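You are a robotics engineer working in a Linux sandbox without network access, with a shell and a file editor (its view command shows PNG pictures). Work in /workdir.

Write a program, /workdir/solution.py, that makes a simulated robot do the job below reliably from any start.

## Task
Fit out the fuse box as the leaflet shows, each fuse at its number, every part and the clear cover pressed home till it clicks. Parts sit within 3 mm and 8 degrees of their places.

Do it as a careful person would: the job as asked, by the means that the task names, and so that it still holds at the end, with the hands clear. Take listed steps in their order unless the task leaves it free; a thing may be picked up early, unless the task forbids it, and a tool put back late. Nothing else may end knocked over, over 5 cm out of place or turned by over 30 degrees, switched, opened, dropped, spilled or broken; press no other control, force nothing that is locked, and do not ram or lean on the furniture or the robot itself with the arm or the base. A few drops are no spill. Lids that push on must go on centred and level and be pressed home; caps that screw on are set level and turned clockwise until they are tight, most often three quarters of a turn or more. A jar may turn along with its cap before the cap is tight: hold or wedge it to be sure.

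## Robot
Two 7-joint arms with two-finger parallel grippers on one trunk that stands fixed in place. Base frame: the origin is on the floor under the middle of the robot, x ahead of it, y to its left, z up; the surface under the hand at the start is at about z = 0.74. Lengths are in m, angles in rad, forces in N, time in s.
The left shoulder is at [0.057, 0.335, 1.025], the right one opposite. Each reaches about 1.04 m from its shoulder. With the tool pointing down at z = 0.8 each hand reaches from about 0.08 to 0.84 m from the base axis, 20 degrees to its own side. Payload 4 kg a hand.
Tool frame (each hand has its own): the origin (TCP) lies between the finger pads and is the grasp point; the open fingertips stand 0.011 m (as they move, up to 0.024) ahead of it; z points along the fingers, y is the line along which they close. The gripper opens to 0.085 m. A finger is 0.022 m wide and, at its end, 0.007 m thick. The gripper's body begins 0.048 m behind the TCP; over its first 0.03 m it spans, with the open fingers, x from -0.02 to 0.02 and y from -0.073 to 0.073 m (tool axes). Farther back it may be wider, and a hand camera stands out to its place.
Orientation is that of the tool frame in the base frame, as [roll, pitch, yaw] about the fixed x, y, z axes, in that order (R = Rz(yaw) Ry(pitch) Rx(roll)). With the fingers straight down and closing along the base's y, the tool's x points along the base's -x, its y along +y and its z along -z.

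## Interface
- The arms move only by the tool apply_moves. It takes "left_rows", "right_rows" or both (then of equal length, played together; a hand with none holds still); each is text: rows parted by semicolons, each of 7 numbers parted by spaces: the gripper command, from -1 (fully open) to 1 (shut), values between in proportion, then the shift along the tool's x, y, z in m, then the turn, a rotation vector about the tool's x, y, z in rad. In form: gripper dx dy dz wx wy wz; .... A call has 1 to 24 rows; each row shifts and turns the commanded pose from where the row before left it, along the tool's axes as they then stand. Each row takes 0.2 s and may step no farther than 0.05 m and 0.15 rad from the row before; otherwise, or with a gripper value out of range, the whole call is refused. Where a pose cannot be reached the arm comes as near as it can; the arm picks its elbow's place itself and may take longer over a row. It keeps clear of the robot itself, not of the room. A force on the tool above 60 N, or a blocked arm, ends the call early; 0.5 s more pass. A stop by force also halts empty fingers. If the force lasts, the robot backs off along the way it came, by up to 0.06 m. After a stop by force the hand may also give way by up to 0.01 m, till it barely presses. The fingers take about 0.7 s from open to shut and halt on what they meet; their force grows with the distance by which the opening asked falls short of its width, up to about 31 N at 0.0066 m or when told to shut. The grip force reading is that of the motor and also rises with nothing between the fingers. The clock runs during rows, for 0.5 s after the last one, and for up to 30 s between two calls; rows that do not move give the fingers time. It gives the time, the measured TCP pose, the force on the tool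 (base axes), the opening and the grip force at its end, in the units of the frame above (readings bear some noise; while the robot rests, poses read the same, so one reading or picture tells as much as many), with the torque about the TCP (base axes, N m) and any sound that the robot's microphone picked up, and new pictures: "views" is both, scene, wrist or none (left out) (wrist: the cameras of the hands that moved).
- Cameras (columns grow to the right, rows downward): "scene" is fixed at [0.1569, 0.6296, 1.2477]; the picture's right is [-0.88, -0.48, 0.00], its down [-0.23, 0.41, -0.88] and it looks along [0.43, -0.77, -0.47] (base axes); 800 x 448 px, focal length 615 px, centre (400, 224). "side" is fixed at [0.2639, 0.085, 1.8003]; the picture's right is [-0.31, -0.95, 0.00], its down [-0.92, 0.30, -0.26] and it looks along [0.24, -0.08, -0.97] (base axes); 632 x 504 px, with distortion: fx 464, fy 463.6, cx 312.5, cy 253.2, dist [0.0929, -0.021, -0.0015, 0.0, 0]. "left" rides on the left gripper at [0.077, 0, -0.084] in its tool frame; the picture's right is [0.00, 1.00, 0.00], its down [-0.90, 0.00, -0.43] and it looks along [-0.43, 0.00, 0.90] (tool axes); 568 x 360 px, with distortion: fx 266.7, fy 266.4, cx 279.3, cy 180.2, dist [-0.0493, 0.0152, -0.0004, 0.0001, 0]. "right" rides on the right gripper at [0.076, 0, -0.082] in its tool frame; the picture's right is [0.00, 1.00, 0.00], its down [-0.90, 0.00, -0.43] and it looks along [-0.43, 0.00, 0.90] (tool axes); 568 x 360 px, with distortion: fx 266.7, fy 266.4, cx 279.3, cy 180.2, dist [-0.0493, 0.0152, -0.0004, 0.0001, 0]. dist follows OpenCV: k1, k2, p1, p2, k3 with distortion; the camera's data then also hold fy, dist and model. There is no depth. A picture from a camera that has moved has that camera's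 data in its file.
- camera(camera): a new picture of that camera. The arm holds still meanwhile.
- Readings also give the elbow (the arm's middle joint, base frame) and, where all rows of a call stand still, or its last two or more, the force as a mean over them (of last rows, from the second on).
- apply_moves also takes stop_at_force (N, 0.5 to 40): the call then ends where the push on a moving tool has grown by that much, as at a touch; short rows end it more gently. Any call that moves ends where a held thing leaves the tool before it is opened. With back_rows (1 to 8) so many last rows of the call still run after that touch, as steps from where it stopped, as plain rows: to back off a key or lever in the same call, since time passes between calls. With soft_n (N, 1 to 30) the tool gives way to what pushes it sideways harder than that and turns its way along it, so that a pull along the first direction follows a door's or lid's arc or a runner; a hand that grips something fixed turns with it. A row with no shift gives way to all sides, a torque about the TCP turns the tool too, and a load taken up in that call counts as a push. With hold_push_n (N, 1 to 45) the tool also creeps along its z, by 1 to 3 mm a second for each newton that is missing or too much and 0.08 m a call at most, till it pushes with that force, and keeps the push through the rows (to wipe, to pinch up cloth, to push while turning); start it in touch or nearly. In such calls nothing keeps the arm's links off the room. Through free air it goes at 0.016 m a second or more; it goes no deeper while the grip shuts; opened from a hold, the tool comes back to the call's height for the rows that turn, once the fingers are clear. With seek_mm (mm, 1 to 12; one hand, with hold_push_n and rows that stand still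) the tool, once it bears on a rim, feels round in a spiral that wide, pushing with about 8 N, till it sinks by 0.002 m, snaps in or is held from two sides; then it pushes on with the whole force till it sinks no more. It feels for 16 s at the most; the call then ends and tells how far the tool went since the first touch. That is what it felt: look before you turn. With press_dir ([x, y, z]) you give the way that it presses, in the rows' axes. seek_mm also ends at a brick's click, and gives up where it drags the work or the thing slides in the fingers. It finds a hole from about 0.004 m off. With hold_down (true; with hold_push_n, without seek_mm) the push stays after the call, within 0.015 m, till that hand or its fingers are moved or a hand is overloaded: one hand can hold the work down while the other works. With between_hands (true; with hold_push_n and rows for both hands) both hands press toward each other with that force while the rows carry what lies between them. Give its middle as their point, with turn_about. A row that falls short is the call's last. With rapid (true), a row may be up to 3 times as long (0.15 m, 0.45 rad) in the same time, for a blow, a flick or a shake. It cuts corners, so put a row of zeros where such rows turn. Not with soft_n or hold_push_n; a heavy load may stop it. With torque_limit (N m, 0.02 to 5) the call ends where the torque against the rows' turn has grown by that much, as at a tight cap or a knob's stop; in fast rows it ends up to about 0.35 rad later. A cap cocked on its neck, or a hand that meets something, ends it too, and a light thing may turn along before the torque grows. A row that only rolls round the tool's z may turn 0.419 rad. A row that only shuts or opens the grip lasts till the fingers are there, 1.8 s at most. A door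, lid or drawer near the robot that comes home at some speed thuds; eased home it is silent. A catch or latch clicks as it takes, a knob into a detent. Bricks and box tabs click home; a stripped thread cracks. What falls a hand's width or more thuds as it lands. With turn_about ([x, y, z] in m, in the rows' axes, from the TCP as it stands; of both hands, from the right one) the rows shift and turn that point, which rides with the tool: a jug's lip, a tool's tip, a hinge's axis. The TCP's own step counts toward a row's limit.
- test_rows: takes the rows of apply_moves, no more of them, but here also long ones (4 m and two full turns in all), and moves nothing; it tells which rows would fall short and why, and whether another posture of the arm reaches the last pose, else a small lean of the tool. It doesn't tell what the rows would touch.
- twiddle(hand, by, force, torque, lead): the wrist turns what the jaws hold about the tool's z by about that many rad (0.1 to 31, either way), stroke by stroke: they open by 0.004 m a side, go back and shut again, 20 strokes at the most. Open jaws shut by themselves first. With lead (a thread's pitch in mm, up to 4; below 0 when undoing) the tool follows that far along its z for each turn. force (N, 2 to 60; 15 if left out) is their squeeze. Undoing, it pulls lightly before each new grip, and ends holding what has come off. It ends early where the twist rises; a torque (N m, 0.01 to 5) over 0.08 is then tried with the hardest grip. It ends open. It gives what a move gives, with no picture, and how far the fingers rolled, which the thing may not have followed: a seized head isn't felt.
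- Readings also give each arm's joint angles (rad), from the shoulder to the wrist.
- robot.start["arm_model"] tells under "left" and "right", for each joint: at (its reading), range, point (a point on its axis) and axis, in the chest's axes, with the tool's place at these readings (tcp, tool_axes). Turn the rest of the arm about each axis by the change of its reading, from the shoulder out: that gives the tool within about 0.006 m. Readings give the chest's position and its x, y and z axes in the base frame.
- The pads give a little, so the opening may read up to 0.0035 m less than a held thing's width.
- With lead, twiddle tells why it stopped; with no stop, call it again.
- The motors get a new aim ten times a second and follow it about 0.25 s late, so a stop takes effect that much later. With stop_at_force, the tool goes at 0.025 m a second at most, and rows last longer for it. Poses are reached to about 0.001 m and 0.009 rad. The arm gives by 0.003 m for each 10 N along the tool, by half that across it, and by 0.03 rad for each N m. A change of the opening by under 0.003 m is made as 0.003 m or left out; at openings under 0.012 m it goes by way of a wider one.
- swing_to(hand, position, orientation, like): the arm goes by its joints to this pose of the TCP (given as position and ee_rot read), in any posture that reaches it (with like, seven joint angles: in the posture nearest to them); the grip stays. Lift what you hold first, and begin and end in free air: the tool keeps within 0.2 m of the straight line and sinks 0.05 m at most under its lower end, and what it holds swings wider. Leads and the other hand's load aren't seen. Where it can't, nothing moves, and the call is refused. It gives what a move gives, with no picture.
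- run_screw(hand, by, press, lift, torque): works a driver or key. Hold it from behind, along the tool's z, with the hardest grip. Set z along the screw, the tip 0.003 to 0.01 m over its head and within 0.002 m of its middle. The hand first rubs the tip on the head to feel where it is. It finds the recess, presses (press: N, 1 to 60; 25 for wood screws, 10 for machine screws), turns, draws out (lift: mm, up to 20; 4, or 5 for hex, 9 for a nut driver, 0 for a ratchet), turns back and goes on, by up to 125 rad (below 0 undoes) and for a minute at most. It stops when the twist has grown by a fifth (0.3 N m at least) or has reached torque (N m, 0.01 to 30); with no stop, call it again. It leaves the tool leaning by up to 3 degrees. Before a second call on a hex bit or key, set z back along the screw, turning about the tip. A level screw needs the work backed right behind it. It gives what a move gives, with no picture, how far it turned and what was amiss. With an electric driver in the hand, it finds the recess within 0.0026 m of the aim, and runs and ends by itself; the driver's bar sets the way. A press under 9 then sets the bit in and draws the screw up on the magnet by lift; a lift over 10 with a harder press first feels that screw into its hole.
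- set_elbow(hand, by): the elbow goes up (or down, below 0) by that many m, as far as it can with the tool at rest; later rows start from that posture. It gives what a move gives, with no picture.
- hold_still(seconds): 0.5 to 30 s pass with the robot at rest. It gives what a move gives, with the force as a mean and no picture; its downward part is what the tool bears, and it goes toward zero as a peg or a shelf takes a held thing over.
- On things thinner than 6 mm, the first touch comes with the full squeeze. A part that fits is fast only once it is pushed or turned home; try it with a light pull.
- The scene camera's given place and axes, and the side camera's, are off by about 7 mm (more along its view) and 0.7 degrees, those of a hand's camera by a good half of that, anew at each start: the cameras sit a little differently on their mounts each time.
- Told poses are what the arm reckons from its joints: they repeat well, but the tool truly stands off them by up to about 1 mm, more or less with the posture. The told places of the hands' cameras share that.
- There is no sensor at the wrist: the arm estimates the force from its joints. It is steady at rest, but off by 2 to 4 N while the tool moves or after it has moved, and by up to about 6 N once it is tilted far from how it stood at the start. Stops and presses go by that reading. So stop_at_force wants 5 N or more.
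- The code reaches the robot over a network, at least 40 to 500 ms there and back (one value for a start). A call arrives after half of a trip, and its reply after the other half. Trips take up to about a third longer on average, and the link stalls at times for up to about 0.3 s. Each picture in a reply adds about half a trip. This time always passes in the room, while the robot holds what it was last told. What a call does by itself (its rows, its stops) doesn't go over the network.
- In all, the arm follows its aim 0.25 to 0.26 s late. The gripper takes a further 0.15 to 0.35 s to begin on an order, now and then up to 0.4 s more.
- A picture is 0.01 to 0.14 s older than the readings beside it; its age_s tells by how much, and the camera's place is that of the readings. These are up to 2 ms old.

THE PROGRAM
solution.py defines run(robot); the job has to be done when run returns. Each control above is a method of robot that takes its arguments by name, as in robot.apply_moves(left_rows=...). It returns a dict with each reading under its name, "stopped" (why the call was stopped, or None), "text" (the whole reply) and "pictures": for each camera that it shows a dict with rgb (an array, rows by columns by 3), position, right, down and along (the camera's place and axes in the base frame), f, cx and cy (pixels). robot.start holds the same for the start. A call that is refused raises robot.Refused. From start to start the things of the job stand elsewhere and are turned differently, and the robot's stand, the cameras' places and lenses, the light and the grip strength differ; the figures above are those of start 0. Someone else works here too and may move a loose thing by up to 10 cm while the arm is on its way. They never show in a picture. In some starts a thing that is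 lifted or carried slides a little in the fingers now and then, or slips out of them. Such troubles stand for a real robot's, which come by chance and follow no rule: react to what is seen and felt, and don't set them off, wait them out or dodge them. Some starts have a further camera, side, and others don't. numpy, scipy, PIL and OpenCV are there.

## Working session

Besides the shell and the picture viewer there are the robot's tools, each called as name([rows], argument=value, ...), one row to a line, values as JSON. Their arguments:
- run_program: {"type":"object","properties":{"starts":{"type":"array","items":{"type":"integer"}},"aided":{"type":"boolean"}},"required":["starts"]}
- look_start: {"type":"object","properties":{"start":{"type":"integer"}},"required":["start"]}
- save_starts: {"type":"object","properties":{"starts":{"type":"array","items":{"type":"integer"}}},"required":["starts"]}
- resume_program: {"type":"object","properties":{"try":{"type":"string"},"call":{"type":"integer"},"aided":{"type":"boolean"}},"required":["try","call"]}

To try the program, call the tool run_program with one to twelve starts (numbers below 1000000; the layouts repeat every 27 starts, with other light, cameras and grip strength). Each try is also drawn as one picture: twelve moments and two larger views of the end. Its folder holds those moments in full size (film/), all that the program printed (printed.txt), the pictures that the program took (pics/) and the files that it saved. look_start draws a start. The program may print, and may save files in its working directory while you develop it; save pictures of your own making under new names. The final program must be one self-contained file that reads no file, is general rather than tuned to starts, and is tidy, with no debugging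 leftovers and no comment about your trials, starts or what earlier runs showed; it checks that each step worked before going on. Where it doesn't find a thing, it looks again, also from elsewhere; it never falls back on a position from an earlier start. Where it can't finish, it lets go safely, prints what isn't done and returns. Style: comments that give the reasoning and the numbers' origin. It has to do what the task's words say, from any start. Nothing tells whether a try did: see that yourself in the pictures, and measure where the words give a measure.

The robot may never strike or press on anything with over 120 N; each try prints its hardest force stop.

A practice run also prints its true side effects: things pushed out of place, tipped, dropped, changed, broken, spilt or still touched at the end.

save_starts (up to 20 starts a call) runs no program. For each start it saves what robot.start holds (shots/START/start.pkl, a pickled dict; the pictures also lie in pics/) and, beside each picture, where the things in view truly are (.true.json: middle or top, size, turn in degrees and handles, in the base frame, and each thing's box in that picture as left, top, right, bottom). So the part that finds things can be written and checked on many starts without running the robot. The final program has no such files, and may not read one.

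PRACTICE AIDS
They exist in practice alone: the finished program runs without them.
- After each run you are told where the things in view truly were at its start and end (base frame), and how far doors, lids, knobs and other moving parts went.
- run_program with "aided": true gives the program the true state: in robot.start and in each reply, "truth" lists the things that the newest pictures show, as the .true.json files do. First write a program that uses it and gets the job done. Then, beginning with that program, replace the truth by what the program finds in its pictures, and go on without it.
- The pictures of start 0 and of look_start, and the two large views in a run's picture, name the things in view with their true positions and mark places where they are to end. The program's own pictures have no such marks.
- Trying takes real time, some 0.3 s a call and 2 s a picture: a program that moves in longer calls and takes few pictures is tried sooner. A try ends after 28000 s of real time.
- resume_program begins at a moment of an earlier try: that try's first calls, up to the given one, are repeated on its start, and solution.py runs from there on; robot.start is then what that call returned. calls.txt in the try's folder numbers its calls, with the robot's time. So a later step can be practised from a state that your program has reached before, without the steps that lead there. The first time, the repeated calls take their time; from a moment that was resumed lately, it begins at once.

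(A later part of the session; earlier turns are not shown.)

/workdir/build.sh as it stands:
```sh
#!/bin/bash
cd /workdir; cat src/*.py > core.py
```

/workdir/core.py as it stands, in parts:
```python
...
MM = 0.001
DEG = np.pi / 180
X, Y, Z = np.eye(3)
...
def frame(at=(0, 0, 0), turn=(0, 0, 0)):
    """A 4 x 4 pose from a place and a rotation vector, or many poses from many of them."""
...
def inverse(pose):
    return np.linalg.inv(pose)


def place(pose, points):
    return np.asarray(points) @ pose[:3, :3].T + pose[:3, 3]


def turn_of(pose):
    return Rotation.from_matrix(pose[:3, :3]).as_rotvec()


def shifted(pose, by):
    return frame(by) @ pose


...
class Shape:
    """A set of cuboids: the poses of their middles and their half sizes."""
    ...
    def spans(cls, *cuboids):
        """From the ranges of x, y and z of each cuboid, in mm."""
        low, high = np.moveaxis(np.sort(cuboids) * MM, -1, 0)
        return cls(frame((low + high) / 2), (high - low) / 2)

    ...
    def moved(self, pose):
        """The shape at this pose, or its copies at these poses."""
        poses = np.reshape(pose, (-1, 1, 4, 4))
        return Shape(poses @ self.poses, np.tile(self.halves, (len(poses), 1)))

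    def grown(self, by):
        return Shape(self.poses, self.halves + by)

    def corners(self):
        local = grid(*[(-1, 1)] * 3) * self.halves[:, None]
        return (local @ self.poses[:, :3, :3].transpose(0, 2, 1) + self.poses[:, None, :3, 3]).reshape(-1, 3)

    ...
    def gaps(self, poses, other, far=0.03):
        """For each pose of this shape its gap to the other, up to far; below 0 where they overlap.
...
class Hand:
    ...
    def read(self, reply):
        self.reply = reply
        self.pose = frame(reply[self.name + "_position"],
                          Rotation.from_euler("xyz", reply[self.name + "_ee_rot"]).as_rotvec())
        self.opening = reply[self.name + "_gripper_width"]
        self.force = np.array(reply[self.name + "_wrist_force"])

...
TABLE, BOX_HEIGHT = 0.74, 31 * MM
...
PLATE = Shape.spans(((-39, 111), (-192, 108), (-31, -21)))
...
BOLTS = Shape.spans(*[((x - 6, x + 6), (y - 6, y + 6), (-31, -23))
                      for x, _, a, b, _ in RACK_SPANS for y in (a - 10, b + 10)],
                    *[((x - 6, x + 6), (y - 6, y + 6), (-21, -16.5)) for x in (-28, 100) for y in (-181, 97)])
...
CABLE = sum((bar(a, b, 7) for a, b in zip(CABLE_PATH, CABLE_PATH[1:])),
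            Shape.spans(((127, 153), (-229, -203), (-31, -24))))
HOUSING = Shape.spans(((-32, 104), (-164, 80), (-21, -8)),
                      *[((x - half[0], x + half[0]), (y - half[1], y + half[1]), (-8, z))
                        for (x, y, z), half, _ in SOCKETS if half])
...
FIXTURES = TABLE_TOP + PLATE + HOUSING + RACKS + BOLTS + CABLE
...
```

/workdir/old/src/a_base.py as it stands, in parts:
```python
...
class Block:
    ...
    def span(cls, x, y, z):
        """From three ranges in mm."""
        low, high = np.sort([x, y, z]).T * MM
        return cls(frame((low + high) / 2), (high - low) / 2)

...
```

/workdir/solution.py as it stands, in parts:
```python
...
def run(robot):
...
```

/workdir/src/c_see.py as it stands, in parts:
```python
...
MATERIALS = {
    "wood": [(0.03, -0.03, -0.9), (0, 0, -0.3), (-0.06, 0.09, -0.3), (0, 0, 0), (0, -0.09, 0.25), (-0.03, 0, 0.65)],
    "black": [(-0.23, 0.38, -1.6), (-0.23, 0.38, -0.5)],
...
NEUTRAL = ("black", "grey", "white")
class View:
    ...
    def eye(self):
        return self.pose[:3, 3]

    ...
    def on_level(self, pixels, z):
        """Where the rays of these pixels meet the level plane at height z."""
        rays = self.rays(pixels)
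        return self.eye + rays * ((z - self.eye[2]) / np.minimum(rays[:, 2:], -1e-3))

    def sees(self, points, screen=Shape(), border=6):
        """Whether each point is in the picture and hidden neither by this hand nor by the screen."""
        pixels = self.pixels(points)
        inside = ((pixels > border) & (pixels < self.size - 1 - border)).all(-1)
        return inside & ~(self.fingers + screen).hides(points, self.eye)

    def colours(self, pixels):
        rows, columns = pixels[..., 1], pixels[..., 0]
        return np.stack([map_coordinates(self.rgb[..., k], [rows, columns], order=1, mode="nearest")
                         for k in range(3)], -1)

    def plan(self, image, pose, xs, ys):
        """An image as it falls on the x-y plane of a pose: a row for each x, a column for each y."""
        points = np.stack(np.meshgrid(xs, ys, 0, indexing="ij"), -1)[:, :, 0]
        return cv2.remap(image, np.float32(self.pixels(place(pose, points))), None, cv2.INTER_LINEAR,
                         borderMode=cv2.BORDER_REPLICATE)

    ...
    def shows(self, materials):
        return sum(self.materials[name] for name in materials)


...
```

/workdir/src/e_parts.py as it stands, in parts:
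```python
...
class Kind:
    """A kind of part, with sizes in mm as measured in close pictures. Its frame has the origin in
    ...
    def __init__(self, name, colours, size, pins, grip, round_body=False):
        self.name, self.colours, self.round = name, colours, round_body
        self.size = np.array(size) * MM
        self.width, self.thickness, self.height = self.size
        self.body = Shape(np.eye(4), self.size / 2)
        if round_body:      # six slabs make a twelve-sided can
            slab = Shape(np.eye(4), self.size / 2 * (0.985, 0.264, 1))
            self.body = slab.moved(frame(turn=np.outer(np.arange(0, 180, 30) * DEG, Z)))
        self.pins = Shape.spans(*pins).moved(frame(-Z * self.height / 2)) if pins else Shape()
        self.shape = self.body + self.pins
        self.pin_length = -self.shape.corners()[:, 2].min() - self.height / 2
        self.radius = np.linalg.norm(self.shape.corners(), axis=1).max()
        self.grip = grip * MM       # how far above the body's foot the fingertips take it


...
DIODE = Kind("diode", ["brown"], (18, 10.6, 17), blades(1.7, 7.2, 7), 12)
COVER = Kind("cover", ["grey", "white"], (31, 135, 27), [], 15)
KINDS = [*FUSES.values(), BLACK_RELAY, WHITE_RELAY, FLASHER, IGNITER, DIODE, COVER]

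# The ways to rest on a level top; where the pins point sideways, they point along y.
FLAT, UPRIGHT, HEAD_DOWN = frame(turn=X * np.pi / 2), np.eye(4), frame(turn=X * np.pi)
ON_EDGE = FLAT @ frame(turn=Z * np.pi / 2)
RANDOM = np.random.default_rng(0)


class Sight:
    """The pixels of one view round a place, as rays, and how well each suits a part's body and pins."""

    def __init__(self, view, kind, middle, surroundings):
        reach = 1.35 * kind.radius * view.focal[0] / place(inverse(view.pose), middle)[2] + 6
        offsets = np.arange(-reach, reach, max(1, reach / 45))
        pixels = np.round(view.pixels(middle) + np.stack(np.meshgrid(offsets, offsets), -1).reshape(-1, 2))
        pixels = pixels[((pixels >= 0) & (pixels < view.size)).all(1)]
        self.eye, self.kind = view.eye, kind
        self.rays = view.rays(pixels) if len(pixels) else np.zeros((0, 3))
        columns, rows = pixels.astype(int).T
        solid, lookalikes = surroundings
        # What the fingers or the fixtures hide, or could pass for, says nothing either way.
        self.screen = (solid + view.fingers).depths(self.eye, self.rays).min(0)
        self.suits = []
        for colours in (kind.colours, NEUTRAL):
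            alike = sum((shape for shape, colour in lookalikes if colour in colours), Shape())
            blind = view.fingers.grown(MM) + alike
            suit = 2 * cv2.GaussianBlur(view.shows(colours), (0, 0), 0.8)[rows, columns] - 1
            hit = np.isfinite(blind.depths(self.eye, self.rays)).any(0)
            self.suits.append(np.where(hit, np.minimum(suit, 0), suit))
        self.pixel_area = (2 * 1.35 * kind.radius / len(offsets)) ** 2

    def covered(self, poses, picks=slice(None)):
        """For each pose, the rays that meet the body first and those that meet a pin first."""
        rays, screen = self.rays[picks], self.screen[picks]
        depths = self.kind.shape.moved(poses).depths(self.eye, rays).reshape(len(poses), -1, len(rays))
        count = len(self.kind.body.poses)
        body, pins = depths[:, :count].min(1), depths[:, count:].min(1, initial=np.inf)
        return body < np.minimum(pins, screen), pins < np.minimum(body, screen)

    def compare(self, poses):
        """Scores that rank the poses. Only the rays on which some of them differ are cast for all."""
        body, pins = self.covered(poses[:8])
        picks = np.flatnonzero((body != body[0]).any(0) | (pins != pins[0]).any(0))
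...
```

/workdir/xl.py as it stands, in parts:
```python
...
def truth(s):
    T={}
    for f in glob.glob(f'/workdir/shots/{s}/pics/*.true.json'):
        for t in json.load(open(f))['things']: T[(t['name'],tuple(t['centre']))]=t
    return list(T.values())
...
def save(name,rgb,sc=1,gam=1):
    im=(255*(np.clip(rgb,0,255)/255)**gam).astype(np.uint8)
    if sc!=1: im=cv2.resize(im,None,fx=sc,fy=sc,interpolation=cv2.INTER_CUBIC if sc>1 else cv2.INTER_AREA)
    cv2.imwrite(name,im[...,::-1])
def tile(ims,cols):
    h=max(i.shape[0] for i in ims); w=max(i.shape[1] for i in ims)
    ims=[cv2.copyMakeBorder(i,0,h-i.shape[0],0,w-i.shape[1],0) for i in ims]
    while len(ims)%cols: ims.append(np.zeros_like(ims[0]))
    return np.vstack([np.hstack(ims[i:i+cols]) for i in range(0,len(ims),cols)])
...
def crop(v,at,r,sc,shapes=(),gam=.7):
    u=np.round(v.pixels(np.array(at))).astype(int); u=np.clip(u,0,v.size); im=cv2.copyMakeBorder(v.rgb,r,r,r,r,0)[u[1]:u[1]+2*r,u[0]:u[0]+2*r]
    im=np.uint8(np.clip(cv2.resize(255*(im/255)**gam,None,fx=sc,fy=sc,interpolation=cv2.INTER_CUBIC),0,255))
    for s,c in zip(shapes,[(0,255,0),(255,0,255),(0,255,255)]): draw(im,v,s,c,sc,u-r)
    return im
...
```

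View /workdir/tmp/a.png

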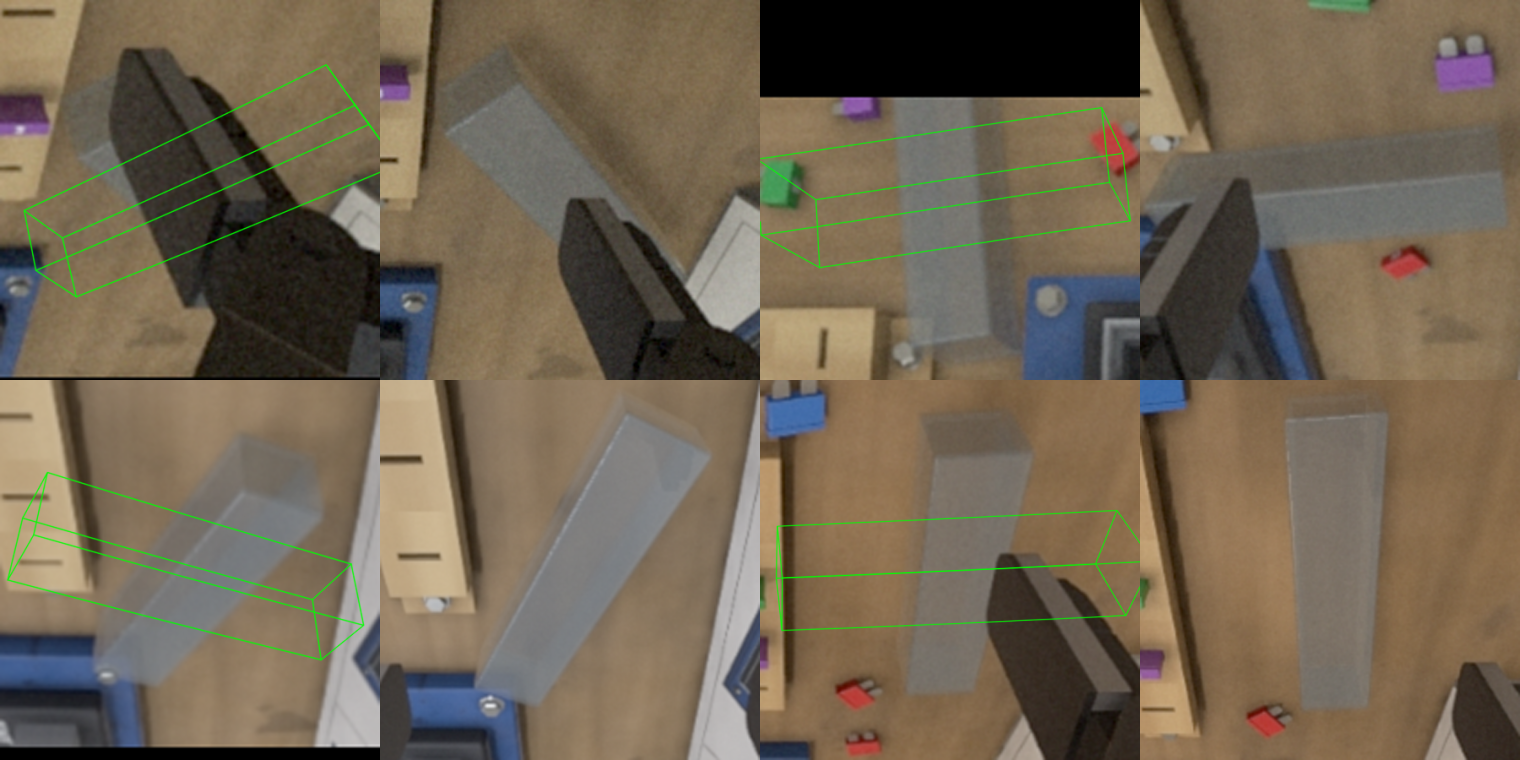

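```bash
cd /workdir && python3 - <<'E'
s=open('src/c_see.py').read()
s=s.replace('''(0, 0, 0), (0, -0.09, 0.25), (-0.03, 0, 0.65)],''','''(0, 0, 0), (0.02, -0.07, 0.25), (-0.03, 0, 0.65)],''')
open('src/c_see.py','w').write(s)

s=open('src/e_parts.py').read()
a=s.index('# The ways to rest')
s=s[:a].replace('''        self.shape = self.body + self.pins
''','''        self.shape = self.body + self.pins
        self.outline = self.shape       # what a camera sees of it
''').replace('''COVER = Kind("cover", ["grey", "white"], (31, 135, 27), [], 15)
''','''COVER = Kind("cover", ["grey", "white", "blue"], (31, 135, 27), [], 15)     # the blue plate shows through it
COVER.outline = Shape.spans(((-15.5, 15.5), (-67.5, 67.5), (12, 13.5)))     # its walls hardly show
''')
s+='''# The ways to rest on a level top; where the pins point sideways, they point along y.
FLAT, UPRIGHT, HEAD_DOWN = frame(turn=X * np.pi / 2), np.eye(4), frame(turn=X * np.pi)
ON_EDGE = FLAT @ frame(turn=Z * np.pi / 2)
HALF_TURN = frame(turn=Z * np.pi)       # every part looks and fits the same after this
RANDOM = np.random.default_rng(0)


def resting(kind, rest, floor):
    """The pose of a part that rests that way on the floor; an upright one has its pins sunk in."""
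    lowest = -kind.height / 2 if rest is UPRIGHT else kind.shape.moved(rest).corners()[:, 2].min()
    return shifted(rest, Z * (floor - lowest))


class Sight:
    """The pixels of one view round a place, as rays, and how well each suits a part's body and pins."""

    def __init__(self, view, kind, middle, bench):
        pitch = place(inverse(view.pose), middle)[2] / view.focal[0]
        reach = (1.25 * kind.radius + 6 * MM) / pitch
        stride = int(reach / 55) + 1
        offsets = np.arange(-int(reach), reach, stride)
        pixels = np.round(view.pixels(middle)) + np.stack(np.meshgrid(offsets, offsets), -1).reshape(-1, 2)
        pixels = np.unique(np.clip(pixels, 0, view.size - 1), axis=0)
        columns, rows = pixels.astype(int).T
        self.eye, self.kind, self.rays = view.eye, kind, view.rays(pixels)
        self.pixel_area = (stride * pitch) ** 2
        self.screen = (bench.fixtures(view.hand) + view.fingers).depths(self.eye, self.rays).min(0)
        self.suits = []
        for colours in (kind.colours, NEUTRAL):
            suit = 2 * cv2.GaussianBlur(view.shows(colours), (0, 0), 0.8)[rows, columns] - 1
            # A colour that the fingers or a fixture could have given says nothing for the part.
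            alike = np.isfinite(bench.lookalikes(view, colours).depths(self.eye, self.rays)).any(0)
            self.suits.append(np.where(alike, np.minimum(suit, 0), suit))

    def covered(self, poses, picks=slice(None), grown=0.0):
        """For each pose, the rays that meet the body first and those that meet a pin first."""
        rays, screen, outline = self.rays[picks], self.screen[picks], self.kind.outline.grown(grown)
        depths = outline.moved(poses).depths(self.eye, rays).reshape(-1, len(outline.poses), len(rays))
        count = len(self.kind.body.poses)
        body, pins = depths[:, :count].min(1), depths[:, count:].min(1, initial=np.inf)
        return body < np.minimum(pins, screen), pins < np.minimum(body, screen)

    def scores(self, poses):
        return sum(hit @ suit for hit, suit in zip(self.covered(poses), self.suits))

    def ranks(self, poses):
        """Like scores, but quicker: only a sample of the rays on which the poses differ is cast."""
        body, pins = self.covered(poses[:6])
        picks = np.flatnonzero((body != body[0]).any(0) | (pins != pins[0]).any(0))
        picks, weight = RANDOM.permutation(np.r_[picks, 0])[:500], max(1, len(picks) / 500)
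        return weight * sum(hit @ suit[picks] for hit, suit in zip(self.covered(poses, picks), self.suits))

    def contrast(self, pose):
        """The area of the body that is in sight, and how much better its colour suits there than
        in a band round it (1 at best)."""
        inside = self.covered(pose)[0][0]
        near, far = (np.any(self.covered(pose, grown=by * MM), (0, 1)) for by in (2, 5))
        inner, outer = (self.suits[0][zone].sum() / max(zone.sum(), 1) for zone in (inside, far & ~near))
        return inside.sum() * self.pixel_area, (inner - min(outer, 0.0) - max(outer, 0.0)) / 2


def polish(sights, pose, axes, spread, rounds, fault=lambda poses: 0):
    """Improves a pose by the cross-entropy method: random steps (mm and degrees, in the given axes,
    about the part's middle), of which the best set the next round's middle and spread."""
    pivot = frame(pose[:3, 3], turn_of(axes))

    def stepped(steps):
        return pivot @ frame(steps[..., :3], steps[..., 3:]) @ inverse(pivot) @ pose

    mean, scatter = np.zeros(6), np.diag((spread * np.repeat([MM, DEG], 3)) ** 2)
    for _ in range(rounds):
        steps = RANDOM.multivariate_normal(np.zeros(6), scatter, 30, method="eigh", check_valid="ignore")
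        steps = np.stack([steps, -steps], 1).reshape(-1, 6)
        poses = stepped(mean + steps)
        best = steps[np.argsort(fault(poses) - sum(sight.ranks(poses) for sight in sights))[:12]]
        mean, scatter = mean + best.mean(0), 0.3 * scatter + 0.7 * best.T @ best / len(best)
    return stepped(mean)


class Part:
    """A loose part, with the pose that suits the views best."""

    def __init__(self, kind, middle, views, bench):
        self.kind, self.views = kind, [view for view in views if view.faces(middle)]
        sights = [Sight(view, kind, middle, bench) for view in self.views]
        fixtures = bench.fixtures(views[0].hand)

        def scores(poses):
            return sum(sight.scores(poses) for sight in sights)

        fits = []
        for rest in (UPRIGHT,) if kind is COVER else (FLAT, ON_EDGE, UPRIGHT, HEAD_DOWN):
            down = fixtures.depths(np.r_[middle[:2], 1], -Z[None]).min()
            pose = resting(kind, rest, 1 - down)
            tries = frame(np.r_[middle[:2], 0], np.outer(np.arange(0, 180, 15) * DEG, Z))
            first = tries[scores(tries @ pose).argmax()]
            # The body's outline hardly tells which end has the pins, so all four ways get a chance.
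            for quarter in range(4 if abs(rest[2, 2]) < 0.5 else 1):
                axes = first @ frame(turn=Z * quarter * np.pi / 2)
                shift = 2 + 0.08 * kind.radius / MM
                fit = polish(sights, axes @ pose, axes, [shift, shift, 0, 0, 30 * kind.round, 8], 5)
                fits.append((scores(fit)[0], fit, axes, rest))
        fits.sort(key=lambda fit: -fit[0])
        fits = [(polish(sights, fit, axes, [0.8, 0.8, 0, 0, 15 * kind.round, 2], 7), rest)
                for _, fit, axes, rest in fits[:2]]
        self.pose, self.rest = max(fits, key=lambda fit: scores(fit[0])[0])
        self.score = scores(self.pose)[0]
        self.area, self.quality = self.standing_out(sights)

    def standing_out(self, sights):
        areas, contrasts = np.transpose([sight.contrast(self.pose) for sight in sights])
        return areas.max(), areas @ contrasts / max(areas.sum(), 1e-9)

    @property
    def middle(self):
        return self.pose[:3, 3]

    def shape(self):
        return self.kind.shape.moved(self.pose)
'''
s=s.replace("(inner - min(outer, 0.0) - max(outer, 0.0)) / 2","(inner - outer) / 2")
open('src/e_parts.py','w').write(s)
s=open('src/c_see.py').read()
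s=s.replace('''    def colours(self, pixels):''','''    def faces(self, point):
        """Whether the point is in the picture, near and seen from above: within 0.5 m and 55 degrees."""
        ray, pixel = self.eye - point, self.pixels(point)
        return ((pixel > 8) & (pixel < self.size - 8)).all() and np.linalg.norm(ray) < min(0.5, ray[2] / 0.57)

    def colours(self, pixels):''')
open('src/c_see.py','w').write(s)
E
cat > src/f_bench.py <<'E'


# ---------------------------------------------------------------- the bench

LEAFLET_WIDTH, LEAFLET_HEIGHT, LEAFLET_LEAN = 0.424, 0.30, 25 * DEG


class Bench:
    """All that is known of the table: the box with its fixtures, the leaflet and the loose parts.
    Each hand has its own pose of the box, since each arm has its own small errors."""

    def __init__(self):
        self.leaflet, self.loose = Shape(), []
        self.seated = []        # (kind, pose in the box's frame)

    def fixtures(self, hand):
        return sum((kind.body.moved(pose) for kind, pose in self.seated), FIXTURES).moved(hand.box) + self.leaflet

    def lookalikes(self, view, colours):
        """The known things that may show one of these colours."""
        known = [(HOUSING + BOLTS + CABLE, NEUTRAL), (PLATE, ("blue", *NEUTRAL))]
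        known += [(kind.body.moved(pose), (*kind.colours, *NEUTRAL)) for kind, pose in self.seated]
        alike = sum((shape for shape, shown in known if set(shown) & set(colours)), Shape())
        return (alike.moved(view.hand.box) + view.fingers + self.leaflet).grown(1.2 * MM)

    def find_leaflet(self, views):
        """Finds its lower edge: the longest straight line behind the box where wood gives way to paper."""
        xs, ys = np.arange(views[0].hand.box[0, 3] + 0.125, 1.05, 2 * MM), np.arange(-0.7, 0.7, 4 * MM)
        points = []
        for view in views:
            wood, paper = (view.plan(view.shows(names), frame(Z * TABLE), xs, ys) > 0.5
                           for names in (["wood"], ["white", "grey"]))
            rows, columns = np.nonzero(wood[:-4] & paper[2:-2] & paper[4:])
            edge = np.c_[xs[rows + 1], ys[columns], np.full(len(rows), TABLE)]
            points.append(edge[view.sees(edge)])
        points, lines = np.concatenate(points), []
        for yaw in np.arange(-30, 30, 0.5) * DEG:
            local = place(frame(turn=-Z * yaw), points)
            counts, bounds = np.histogram(local[:, 0], np.arange(0.3, 1.4, 4 * MM))
            lines.append((counts.max(), yaw, local[np.abs(local[:, 0] - bounds[counts.argmax()] - 2 * MM) < 4 * MM]))
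        count, yaw, line = max(lines, key=lambda entry: entry[0])
        if count < 50:
            return False
        # Of the points on that line, those of the leaflet are the most that its width can span.
        along = np.sort(line[:, 1])
        ends = np.searchsorted(along, along + LEAFLET_WIDTH + 4 * MM)
        first = (ends - np.arange(len(along))).argmax()
        a, b = along[first], along[ends[first] - 1]
        self.foot = foot = frame(turn=Z * yaw) @ frame((np.median(line[:, 0]), (a + b) / 2, TABLE))
        half = max(LEAFLET_WIDTH - (b - a) / 2, LEAFLET_WIDTH / 2) + 3 * MM
        # It stands like a tent, so all that is behind its face counts as solid.
        face = foot @ frame(turn=Y * LEAFLET_LEAN) @ frame((0.11, 0, LEAFLET_HEIGHT / 2))
        self.leaflet = Shape(face, (0.11, half, LEAFLET_HEIGHT / 2))
        return True

    def blobs(self, view):
        """(kind, place) for each patch in the view that has a kind's colour and about its size."""
        pitch = 2 * MM
        xs, ys = (np.arange(-0.3, 0.3, pitch) + at for at in view.eye[:2])
        points = np.stack(np.meshgrid(xs, ys, TABLE, indexing="ij"), -1)[:, :, 0]
        for kind in KINDS:
            patches = view.plan(view.shows(kind.colours), frame(Z * TABLE), xs, ys) > 0.5
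            patches[patches] = view.sees(points[patches], self.lookalikes(view, kind.colours).grown(MM), border=1)
            core = np.ones((int(kind.size.min() * 0.45 / pitch) + 1,) * 2, np.uint8)
            _, _, stats, centres = cv2.connectedComponentsWithStats(
                cv2.morphologyEx(np.uint8(patches), cv2.MORPH_OPEN, core))
            faces = np.prod(kind.size) / kind.size
            least = faces.max() if kind is COVER else faces.min()
            for area, (column, row) in zip(stats[1:, cv2.CC_STAT_AREA] * pitch ** 2, centres[1:]):
                if 0.4 * least < area < 2 * faces.sum():
                    spot = view.pixels(np.array([xs[0] + row * pitch, ys[0] + column * pitch, TABLE]))
                    middle = view.on_level(spot, TABLE + max(kind.size.min() / 2, 8 * MM))[0]
                    if view.faces(middle):
                        yield kind, middle, view.eye[2] - TABLE + np.linalg.norm(middle[:2] - view.eye[:2])

    def notice(self, views):
        """Brings the list of loose parts up to date with these views."""
        for part in list(self.loose):
            sights = [Sight(view, part.kind, part.middle, self) for view in views if view.faces(part.middle)]
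            area, quality = part.standing_out(sights) if sights else (0, 1)
            if area > 0.6 * part.area and quality < 0.4:
                self.loose.remove(part)
        found = []
        for kind, middle, _ in sorted((blob for view in views for blob in self.blobs(view)), key=lambda b: b[2]):
            if not any(np.linalg.norm(middle - part.middle) < 0.8 * part.kind.radius
                       and (part.kind is kind or part.quality > 0.75) for part in self.loose + found):
                found.append(Part(kind, middle, views, self))
        self.found = found
        # Where two guesses claim one patch, the one that explains more of it wins.
        for part in sorted(found, key=lambda part: -part.area * (2 * part.quality - 1)):
            others = sum((other.kind.body.moved(other.pose) for other in self.loose), Shape())
            if part.quality > 0.6 and part.kind.body.gaps(part.pose, others)[0] > -3 * MM:
                self.loose.append(part)
E
./build.sh; cat >> xl.py <<'E'
def kind_of(t):
    n=t['name'].split(); return next(k for k in KINDS if k.name.split()[-1]==n[-1] and (n[-1] not in('fuse','relay') or k.name.split()[0]==n[0]))
def ctr(p): return place(p.pose,-Z*p.kind.pin_length/2)
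RN={id(FLAT):'flat',id(UPRIGHT):'up',id(HEAD_DOWN):'down',id(ON_EDGE):'edge'}
E
cat > tmp/f2.py <<'E'
import sys; sys.path.insert(0,'/workdir')
from xl import *
for s in map(int,sys.argv[1:]):
    vs=[v for v in views(s,'sv_*') if v.file[-6:-4] in('r0','r1','r6','r7','l0','l1','l5','l6','r2','l2')]
    B=Bench(); t0=time.time(); ok=B.find_leaflet(vs); t1=time.time(); B.notice(vs)
    print(s,'leaflet',ok,B.foot[:2,3].round(3),round(turn_of(B.foot)[2]/DEG,1),B.leaflet.halves[0,1].round(3),f'{t1-t0:.1f} {time.time()-t1:.1f}','fits',len(B.found),'kept',len(B.loose),'rej',[(p.kind.name[:7],round(p.quality,2)) for p in B.found if p not in B.loose and p.quality>.5])
    left=list(B.loose); E=[]
    for t in truth(s):
        k=kind_of(t); c=np.array(t['centre']); m=[p for p in left if p.kind is k and np.linalg.norm(p.middle-c)<.02]
        if not m: print('   MISSED',t['name'],c); continue
        p=m[0]; left.remove(p); e=(ctr(p)-c)*1e3
        if np.abs(e).max()>2 or p.quality<.72 or abs(p.rest[2,2]-np.cos(t['tilt']*DEG))>.3 or p.rest is ON_EDGE: print('  ',t['name'],RN[id(p.rest)],t['tilt'],e.round(1),round(p.quality,2),len(p.views))
    for p in left: print('   EXTRA',p.kind.name,p.middle,round(p.quality,2))
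E
python3 tmp/f2.py 1 2 6 9
```

```text
1 leaflet True [ 0.78 -0.07] 0.0 0.215 1.5 24.6 fits 44 kept 17 rej [('flasher', np.float64(0.59)), ('yellow ', np.float64(0.91)), ('flasher', np.float64(0.6)), ('flasher', np.float64(0.7)), ('flasher', np.float64(0.53)), ('red 10 ', np.float64(0.7)), ('flasher', np.float64(0.51)), ('purple ', np.float64(0.78))]
   red ten amp fuse up 88 [-1.6 -4.5  0.4] 0.71 4
   purple three amp fuse flat 0 [ 5.1  6.2 -0.1] 0.78 4
   black relay edge 90 [-0.9  0.3  4.3] 0.74 2
   MISSED white relay [ 0.6  -0.53  0.75]
   black relay flat 90 [ 0.4 -0.4  0.9] 0.7 2
   MISSED round flasher [ 0.75 -0.17  0.75]
   EXTRA flasher [ 0.61 -0.53  0.76] 0.88
   EXTRA white relay [ 0.74 -0.17  0.75] 0.64
   EXTRA red 10 A fuse [0.82 0.56 0.75] 0.71
2 leaflet True [0.82 0.02] -2.5 0.215 1.5 45.9 fits 92 kept 16 rej [('flasher', np.float64(0.55)), ('flasher', np.float64(0.56)), ('flasher', np.float64(0.66)), ('flasher', np.float64(0.52)), ('flasher', np.float64(0.64)), ('purple ', np.float64(0.66)), ('green 3', np.float64(0.67))]
   blue fifteen amp fuse flat 88 [ 0.4 -2.1 -0.6] 0.74 4
   orange five amp fuse flat 88 [-0.4 -2.2 -0.6] 0.82 2
   yellow twenty amp fuse flat 88 [-0.9 -2.2 -0.5] 0.92 2
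   purple three amp fuse up 0 [ 0.  -2.2 -0.1] 0.74 3
   blue fifteen amp fuse flat 88 [ 0.5 -1.  -2.8] 0.83 2
   black relay flat 90 [ 1.4 -0.8  0.3] 0.71 4
   black relay flat 90 [ 0.2 -1.1  0.6] 0.69 5
   MISSED round flasher [ 0.72 -0.53  0.75]
   clear fuse cover up 0 [ 0.4 -3.1  0. ] 0.94 2
   EXTRA white relay [ 0.72 -0.53  0.75] 0.91
6 leaflet True [ 0.78 -0.05] 0.0 0.215 1.4 20.2 fits 49 kept 16 rej [('flasher', np.float64(0.59)), ('white r', np.float64(0.67)), ('purple ', np.float64(0.81))]
   red ten amp fuse edge 1 [ 0.3 -3.2 -8.3] 0.77 4
   black relay flat 90 [ 0.2 -0.2  1.7] 0.71 4
   MISSED white relay [ 0.5  -0.55  0.75]
   round flasher flat 91 [ 2.7 -5.   1. ] 0.71 2
   EXTRA flasher [ 0.5  -0.55  0.76] 0.83
9 leaflet True [ 0.76 -0.03] 1.0 0.215 1.5 23.6 fits 54 kept 16 rej [('black r', np.float64(0.73)), ('black r', np.float64(0.54)), ('flasher', np.float64(0.74)), ('white r', np.float64(0.71)), ('flasher', np.float64(0.66)), ('green 3', np.float64(0.75))]
   MISSED black relay [ 0.67 -0.16  0.75]
   MISSED black relay [0.42 0.03 0.75]
   round flasher flat 91 [2.3 1.6 0.4] 0.64 2
   EXTRA flasher [0.42 0.03 0.76] 0.65
   EXTRA white relay [ 0.6  -0.64  0.75] 0.62
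```

```bash
cd /workdir && cat > tmp/f3.py <<'E'
import sys; sys.path.insert(0,'/workdir')
from xl import *
import cProfile,pstats
s=int(sys.argv[1])
vs=[v for v in views(s,'sv_*') if v.file[-6:-4] in('r0','r1','r6','r7','l0','l1','l5','l6','r2','l2')]
B=Bench(); B.find_leaflet(vs)
cProfile.run('B.notice(vs)','tmp/prof'); pstats.Stats('tmp/prof').sort_stats('tottime').print_stats(6)
ims=[]
for p in B.found[:60]:
    v=min(p.views,key=lambda v:np.linalg.norm(v.eye-p.middle)); im=cv2.resize(crop(v,p.middle,36,4,[p.shape()]),(150,150),interpolation=cv2.INTER_AREA)
    cv2.putText(im,f'{p.kind.name[:9]} {p.quality:.2f}',(2,12),0,.42,(255,255,0) if p in B.loose else (255,255,255)); ims.append(im)
save('tmp/a.png',tile(ims,10))
E
python3 tmp/f3.py 2 | tail -12 | cut -c1-150
```

```text
   Ordered by: internal time
   List reduced from 231 to 6 due to restriction <6>

   ncalls  tottime  percall  cumtime  percall filename:lineno(function)
    24887   27.705    0.001   32.266    0.001 /workdir/core.py:93(depths)
   132807    5.037    0.000    5.037    0.000 {method 'reduce' of 'numpy.ufunc' objects}
    23921    0.972    0.000   33.548    0.001 /workdir/core.py:657(covered)
     1572    0.815    0.001    1.385    0.001 /workdir/core.py:320(pixels)
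    10340    0.602    0.000   32.715    0.003 /workdir/core.py:668(ranks)
    17282    0.522    0.000    0.986    0.000 /workdir/core.py:16(frame)
```

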